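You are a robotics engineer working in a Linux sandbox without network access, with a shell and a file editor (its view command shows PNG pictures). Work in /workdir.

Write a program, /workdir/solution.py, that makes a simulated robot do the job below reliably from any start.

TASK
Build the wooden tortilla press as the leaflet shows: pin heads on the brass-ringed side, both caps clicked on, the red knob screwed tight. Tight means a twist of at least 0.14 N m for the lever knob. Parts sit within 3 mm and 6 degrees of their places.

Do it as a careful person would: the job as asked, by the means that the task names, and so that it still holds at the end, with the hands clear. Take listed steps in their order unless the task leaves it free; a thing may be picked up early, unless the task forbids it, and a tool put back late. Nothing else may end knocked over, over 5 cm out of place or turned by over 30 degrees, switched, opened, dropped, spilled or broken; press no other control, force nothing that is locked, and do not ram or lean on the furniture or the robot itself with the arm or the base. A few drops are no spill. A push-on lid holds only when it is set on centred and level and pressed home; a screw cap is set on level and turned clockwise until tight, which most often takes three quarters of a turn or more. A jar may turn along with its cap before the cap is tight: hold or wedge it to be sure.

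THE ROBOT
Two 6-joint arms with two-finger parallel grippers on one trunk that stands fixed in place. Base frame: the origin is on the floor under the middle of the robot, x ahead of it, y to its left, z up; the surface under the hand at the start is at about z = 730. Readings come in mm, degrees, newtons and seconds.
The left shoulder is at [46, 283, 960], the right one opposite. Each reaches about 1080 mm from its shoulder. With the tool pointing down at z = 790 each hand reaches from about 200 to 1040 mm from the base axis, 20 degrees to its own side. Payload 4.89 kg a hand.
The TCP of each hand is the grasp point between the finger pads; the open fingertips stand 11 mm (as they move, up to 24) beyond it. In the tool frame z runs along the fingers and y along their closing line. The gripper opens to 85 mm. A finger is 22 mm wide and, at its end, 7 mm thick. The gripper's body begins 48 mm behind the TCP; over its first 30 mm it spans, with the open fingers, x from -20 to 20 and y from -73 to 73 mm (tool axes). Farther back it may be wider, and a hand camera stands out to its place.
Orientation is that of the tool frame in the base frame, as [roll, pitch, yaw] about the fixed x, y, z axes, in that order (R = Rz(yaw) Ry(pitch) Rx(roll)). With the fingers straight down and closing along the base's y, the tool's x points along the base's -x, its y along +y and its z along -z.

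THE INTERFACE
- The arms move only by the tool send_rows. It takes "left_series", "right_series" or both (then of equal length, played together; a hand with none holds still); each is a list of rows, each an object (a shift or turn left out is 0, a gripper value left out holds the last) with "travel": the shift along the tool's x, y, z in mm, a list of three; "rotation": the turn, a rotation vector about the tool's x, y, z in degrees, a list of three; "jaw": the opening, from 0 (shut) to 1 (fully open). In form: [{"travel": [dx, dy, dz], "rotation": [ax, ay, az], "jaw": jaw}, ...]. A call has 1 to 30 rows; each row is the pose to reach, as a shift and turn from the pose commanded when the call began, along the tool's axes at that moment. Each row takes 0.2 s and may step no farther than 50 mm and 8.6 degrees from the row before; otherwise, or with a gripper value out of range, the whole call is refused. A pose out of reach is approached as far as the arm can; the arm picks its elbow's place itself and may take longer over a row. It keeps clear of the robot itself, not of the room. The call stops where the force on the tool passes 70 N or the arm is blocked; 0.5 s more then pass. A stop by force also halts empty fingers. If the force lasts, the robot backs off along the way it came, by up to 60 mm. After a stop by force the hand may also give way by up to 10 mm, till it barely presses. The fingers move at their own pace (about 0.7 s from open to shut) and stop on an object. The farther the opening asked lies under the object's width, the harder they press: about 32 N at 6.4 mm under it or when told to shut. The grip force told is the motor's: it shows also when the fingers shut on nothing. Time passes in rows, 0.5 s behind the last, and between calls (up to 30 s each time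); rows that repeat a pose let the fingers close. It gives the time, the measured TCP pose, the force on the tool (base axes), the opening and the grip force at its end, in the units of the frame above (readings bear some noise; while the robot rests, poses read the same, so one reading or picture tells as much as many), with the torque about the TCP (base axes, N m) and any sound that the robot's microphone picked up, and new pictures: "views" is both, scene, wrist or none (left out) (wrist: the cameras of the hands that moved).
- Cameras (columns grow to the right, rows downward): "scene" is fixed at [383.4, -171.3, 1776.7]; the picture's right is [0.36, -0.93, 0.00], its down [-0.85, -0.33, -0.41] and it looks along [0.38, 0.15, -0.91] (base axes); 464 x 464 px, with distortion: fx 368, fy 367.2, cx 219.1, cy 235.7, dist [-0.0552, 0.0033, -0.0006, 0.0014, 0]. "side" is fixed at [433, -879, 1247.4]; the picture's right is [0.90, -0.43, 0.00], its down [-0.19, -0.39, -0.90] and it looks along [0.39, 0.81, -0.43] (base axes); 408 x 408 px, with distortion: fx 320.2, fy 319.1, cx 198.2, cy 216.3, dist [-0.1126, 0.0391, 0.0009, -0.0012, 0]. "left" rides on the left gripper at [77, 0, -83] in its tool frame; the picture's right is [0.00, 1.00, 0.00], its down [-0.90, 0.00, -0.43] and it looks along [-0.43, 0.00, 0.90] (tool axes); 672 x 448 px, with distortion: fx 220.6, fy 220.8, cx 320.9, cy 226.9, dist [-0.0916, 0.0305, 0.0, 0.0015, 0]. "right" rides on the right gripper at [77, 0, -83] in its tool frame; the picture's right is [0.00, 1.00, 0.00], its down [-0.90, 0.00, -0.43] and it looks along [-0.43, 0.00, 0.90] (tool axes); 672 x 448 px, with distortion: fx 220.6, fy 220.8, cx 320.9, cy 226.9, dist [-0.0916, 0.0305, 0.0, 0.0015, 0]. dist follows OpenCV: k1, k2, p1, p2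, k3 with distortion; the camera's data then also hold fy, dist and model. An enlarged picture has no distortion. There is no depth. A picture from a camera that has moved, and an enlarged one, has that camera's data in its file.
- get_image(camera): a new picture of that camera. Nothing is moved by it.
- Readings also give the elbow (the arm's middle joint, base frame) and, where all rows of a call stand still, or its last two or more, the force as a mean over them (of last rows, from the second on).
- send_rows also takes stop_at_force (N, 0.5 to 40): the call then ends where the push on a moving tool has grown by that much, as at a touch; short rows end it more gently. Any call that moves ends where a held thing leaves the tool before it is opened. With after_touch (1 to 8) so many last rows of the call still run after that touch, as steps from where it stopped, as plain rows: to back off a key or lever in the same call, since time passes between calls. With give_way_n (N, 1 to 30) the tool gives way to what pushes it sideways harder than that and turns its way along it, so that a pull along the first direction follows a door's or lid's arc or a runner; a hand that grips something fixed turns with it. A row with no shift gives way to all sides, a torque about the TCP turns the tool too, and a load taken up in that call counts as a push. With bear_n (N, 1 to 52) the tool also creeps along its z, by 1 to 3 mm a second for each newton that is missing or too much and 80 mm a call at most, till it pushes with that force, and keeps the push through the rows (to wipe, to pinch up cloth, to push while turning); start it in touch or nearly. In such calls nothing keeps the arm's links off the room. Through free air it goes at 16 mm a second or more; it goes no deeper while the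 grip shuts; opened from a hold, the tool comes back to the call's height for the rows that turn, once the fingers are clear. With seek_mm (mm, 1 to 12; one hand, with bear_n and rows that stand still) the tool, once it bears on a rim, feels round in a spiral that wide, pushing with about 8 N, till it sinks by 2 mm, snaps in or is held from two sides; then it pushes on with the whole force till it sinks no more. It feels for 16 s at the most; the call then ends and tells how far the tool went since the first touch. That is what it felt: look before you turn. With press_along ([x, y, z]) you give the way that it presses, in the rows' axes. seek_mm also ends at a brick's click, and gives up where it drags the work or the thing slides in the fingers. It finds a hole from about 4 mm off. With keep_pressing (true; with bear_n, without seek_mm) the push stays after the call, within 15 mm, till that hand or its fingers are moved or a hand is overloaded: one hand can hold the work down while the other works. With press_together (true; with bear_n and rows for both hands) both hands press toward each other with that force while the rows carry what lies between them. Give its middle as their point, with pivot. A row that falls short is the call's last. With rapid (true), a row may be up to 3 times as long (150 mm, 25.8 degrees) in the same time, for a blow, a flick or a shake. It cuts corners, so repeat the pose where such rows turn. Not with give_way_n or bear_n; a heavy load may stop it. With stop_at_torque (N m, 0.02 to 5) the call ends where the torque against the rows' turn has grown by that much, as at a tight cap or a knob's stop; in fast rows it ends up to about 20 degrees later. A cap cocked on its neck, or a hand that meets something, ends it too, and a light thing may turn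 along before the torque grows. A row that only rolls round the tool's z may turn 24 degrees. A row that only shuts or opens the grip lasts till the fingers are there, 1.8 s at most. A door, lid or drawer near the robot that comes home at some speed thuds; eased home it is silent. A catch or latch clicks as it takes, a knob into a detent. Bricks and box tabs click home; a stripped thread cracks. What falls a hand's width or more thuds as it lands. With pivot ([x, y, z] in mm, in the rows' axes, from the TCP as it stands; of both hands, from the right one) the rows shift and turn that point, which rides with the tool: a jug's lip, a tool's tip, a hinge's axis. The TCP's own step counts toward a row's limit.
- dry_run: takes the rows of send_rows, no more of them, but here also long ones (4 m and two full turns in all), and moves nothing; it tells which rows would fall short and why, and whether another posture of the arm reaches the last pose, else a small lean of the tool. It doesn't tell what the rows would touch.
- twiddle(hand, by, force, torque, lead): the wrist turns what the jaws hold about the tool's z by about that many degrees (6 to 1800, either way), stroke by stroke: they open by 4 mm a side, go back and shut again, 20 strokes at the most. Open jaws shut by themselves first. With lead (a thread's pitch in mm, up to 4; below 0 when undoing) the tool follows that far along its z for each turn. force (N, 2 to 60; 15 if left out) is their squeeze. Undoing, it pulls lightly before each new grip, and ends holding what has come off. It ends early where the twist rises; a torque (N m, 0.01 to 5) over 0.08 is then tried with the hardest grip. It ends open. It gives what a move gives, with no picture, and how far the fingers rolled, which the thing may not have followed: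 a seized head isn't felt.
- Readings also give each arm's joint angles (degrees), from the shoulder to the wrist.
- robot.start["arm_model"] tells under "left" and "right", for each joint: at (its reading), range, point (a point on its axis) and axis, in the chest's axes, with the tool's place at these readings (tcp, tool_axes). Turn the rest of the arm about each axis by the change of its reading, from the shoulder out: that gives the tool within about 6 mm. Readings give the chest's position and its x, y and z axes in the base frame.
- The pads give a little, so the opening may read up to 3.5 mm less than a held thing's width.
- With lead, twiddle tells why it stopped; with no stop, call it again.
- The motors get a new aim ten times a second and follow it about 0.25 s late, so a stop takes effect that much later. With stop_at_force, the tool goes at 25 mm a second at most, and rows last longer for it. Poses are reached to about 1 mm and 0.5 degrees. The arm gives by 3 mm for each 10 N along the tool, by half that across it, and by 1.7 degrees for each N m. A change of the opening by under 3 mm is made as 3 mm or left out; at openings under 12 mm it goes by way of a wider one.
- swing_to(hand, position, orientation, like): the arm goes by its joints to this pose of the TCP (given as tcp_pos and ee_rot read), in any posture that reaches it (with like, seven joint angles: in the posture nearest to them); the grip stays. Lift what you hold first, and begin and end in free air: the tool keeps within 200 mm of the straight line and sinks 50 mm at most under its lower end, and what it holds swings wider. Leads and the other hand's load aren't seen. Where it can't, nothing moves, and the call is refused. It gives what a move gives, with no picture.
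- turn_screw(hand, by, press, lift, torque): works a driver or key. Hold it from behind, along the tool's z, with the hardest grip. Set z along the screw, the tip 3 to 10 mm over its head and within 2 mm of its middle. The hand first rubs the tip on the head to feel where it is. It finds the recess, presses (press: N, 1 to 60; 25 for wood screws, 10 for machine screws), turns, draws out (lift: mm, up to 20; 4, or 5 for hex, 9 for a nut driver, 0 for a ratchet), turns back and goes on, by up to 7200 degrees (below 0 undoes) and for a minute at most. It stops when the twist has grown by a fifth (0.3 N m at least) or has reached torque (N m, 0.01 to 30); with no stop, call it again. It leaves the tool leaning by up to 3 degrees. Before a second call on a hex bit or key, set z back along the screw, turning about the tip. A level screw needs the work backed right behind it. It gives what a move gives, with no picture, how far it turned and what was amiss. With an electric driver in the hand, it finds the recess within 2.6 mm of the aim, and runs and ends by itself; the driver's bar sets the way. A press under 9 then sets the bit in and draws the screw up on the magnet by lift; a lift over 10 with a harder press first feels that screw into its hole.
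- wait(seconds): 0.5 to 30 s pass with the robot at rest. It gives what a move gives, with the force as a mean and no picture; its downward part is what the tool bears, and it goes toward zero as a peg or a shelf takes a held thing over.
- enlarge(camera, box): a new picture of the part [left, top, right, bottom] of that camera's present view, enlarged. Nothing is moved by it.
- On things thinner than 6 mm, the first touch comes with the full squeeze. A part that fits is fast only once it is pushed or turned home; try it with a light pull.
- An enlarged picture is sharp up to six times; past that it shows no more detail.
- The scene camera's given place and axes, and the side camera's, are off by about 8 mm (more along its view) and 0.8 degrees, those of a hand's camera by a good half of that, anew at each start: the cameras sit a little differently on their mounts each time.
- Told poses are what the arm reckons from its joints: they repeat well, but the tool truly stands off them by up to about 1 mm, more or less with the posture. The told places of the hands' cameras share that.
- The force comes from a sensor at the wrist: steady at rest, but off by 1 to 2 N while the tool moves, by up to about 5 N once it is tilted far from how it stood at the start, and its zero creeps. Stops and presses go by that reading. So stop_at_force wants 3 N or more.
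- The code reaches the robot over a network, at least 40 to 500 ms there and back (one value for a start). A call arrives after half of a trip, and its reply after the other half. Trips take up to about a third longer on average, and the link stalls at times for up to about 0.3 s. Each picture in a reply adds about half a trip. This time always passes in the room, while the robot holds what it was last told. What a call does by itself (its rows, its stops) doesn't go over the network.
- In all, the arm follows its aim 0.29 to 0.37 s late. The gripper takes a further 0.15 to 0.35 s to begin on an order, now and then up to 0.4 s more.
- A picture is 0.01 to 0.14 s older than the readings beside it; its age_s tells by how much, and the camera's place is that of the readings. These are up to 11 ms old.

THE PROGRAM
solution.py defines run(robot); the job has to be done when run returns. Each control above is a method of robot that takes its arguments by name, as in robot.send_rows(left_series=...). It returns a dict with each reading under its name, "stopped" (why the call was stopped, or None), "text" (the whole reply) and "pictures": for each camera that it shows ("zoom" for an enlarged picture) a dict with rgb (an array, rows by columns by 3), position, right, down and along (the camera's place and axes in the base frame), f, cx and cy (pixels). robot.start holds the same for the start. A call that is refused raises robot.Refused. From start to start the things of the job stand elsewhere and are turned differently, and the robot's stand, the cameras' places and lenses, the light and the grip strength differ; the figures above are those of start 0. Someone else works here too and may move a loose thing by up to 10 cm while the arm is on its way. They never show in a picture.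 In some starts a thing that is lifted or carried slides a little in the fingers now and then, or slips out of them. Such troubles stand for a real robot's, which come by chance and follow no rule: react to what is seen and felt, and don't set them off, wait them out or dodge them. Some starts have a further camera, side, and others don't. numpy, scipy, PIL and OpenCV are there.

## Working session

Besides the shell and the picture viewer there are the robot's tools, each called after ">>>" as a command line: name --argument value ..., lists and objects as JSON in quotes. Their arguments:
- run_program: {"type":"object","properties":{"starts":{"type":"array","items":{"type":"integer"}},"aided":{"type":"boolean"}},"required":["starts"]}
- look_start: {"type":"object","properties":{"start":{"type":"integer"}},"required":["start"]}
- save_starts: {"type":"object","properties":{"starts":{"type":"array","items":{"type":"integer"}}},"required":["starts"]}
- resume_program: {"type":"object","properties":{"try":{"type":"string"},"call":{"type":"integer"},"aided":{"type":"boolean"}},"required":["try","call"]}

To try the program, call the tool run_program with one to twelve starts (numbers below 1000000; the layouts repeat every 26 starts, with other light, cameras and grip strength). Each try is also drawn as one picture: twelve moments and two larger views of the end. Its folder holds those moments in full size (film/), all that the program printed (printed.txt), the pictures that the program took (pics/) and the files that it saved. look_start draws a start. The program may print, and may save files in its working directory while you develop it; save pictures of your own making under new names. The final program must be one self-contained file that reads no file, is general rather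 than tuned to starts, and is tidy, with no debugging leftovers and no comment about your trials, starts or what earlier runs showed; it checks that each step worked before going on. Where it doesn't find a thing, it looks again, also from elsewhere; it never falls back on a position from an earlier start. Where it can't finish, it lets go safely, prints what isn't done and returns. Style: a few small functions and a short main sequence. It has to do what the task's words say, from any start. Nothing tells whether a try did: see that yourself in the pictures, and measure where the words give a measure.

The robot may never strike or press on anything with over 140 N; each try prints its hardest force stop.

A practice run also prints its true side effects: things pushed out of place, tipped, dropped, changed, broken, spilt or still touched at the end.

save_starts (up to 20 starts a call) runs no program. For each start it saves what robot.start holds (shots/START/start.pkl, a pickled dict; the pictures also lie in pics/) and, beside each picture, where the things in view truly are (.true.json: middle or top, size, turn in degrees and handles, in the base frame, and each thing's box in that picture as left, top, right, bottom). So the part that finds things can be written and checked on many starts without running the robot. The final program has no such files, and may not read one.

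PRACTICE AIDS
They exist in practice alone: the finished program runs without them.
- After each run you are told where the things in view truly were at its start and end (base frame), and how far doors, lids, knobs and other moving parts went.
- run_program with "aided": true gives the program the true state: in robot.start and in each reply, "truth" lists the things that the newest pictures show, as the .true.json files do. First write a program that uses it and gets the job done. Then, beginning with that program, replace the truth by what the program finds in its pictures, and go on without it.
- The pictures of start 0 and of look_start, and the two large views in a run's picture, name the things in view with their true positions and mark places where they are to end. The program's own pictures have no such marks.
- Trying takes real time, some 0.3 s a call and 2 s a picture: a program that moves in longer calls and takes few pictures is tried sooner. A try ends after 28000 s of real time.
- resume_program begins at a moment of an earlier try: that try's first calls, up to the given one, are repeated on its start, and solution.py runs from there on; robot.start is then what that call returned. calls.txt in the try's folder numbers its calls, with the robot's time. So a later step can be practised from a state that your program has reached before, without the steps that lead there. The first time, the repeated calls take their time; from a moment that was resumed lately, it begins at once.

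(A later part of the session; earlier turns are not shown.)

View /workdir/runs/043_start335/film.png

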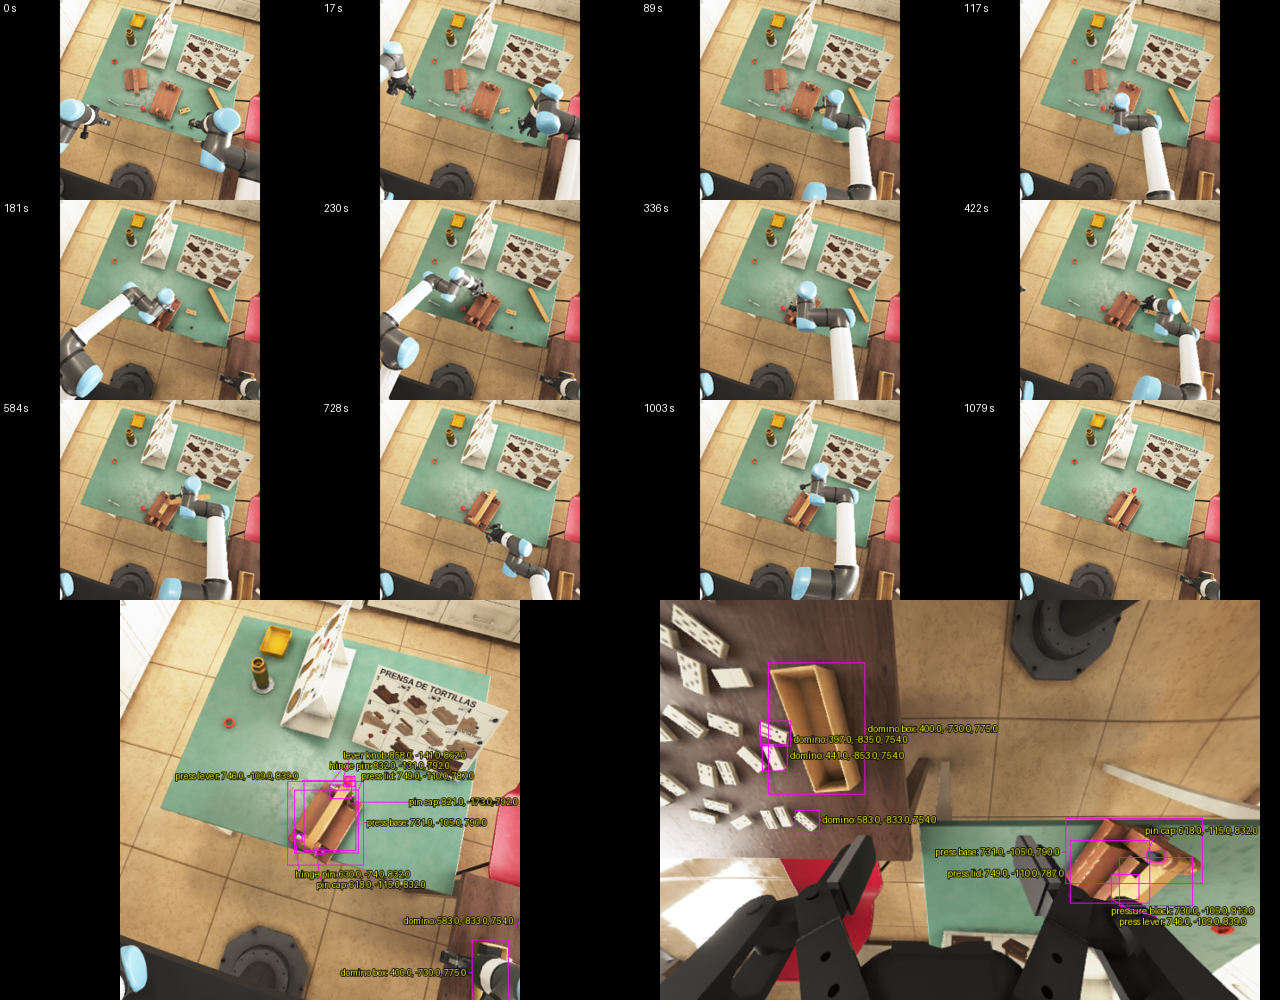

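View /workdir/runs/043_start325/film.png

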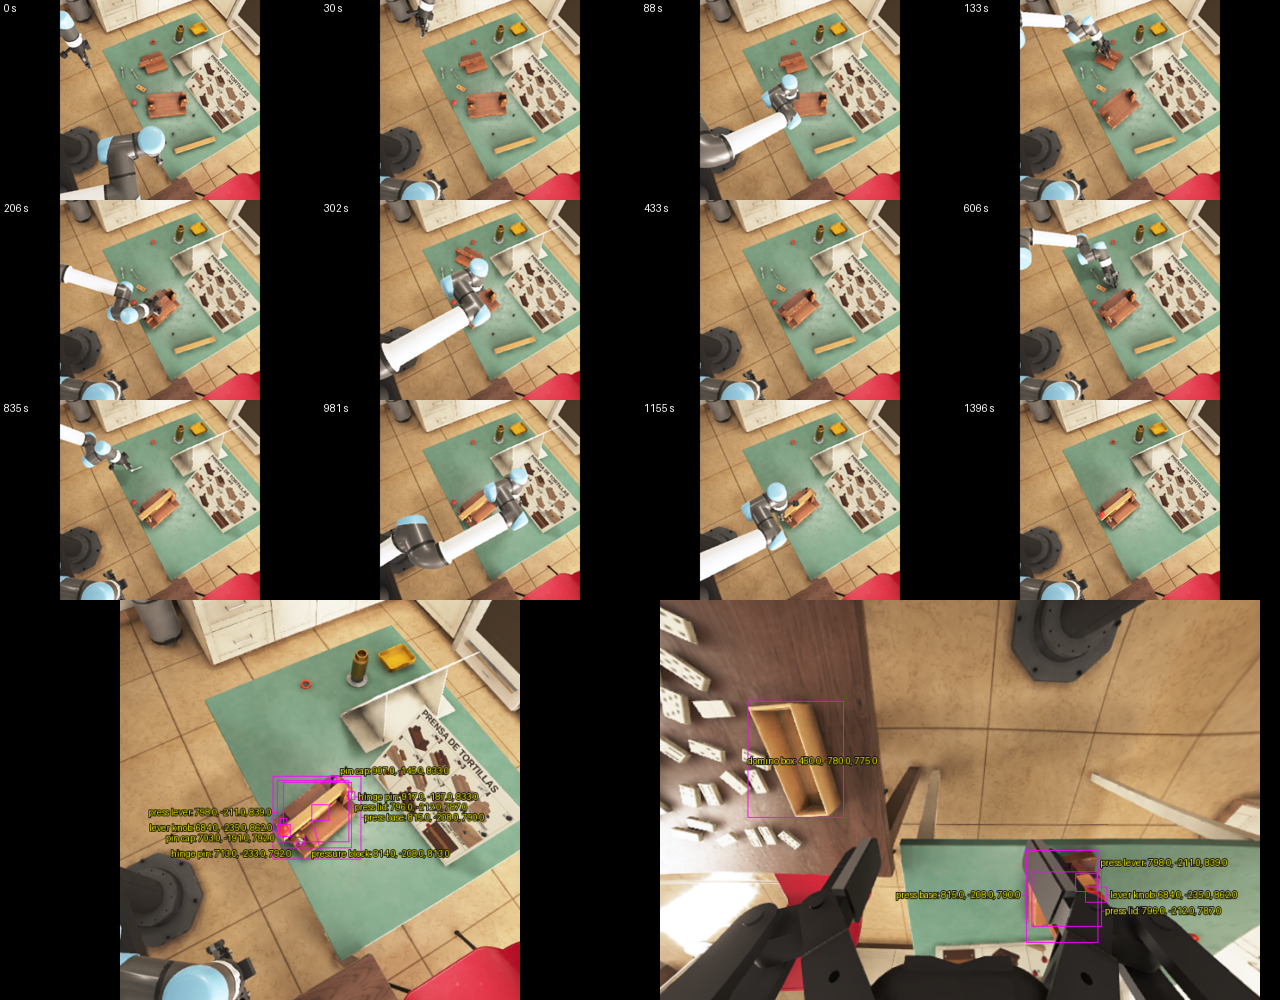

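```bash
cd /workdir && python - <<'E'
from PIL import Image, ImageDraw
import glob
ds=sorted(glob.glob('runs/043_*'))
for k in range(4):
    M=Image.new('RGB',(1920,1800))
    for i,d in enumerate(ds[3*k:3*k+3]):
        im=Image.open(d+'/film.png').convert('RGB')
        a=im.crop((110,700,530,960)).resize((960,594),Image.LANCZOS)
        b=im.crop((840,740,1260,1000)).resize((960,594),Image.LANCZOS)
        M.paste(a,(0,600*i)); M.paste(b,(960,600*i))
        ImageDraw.Draw(M).text((5,600*i+5),d,fill=(255,0,0))
    M.save(f'v/end43_{k}.png')
E
```

```text
(no output)
```

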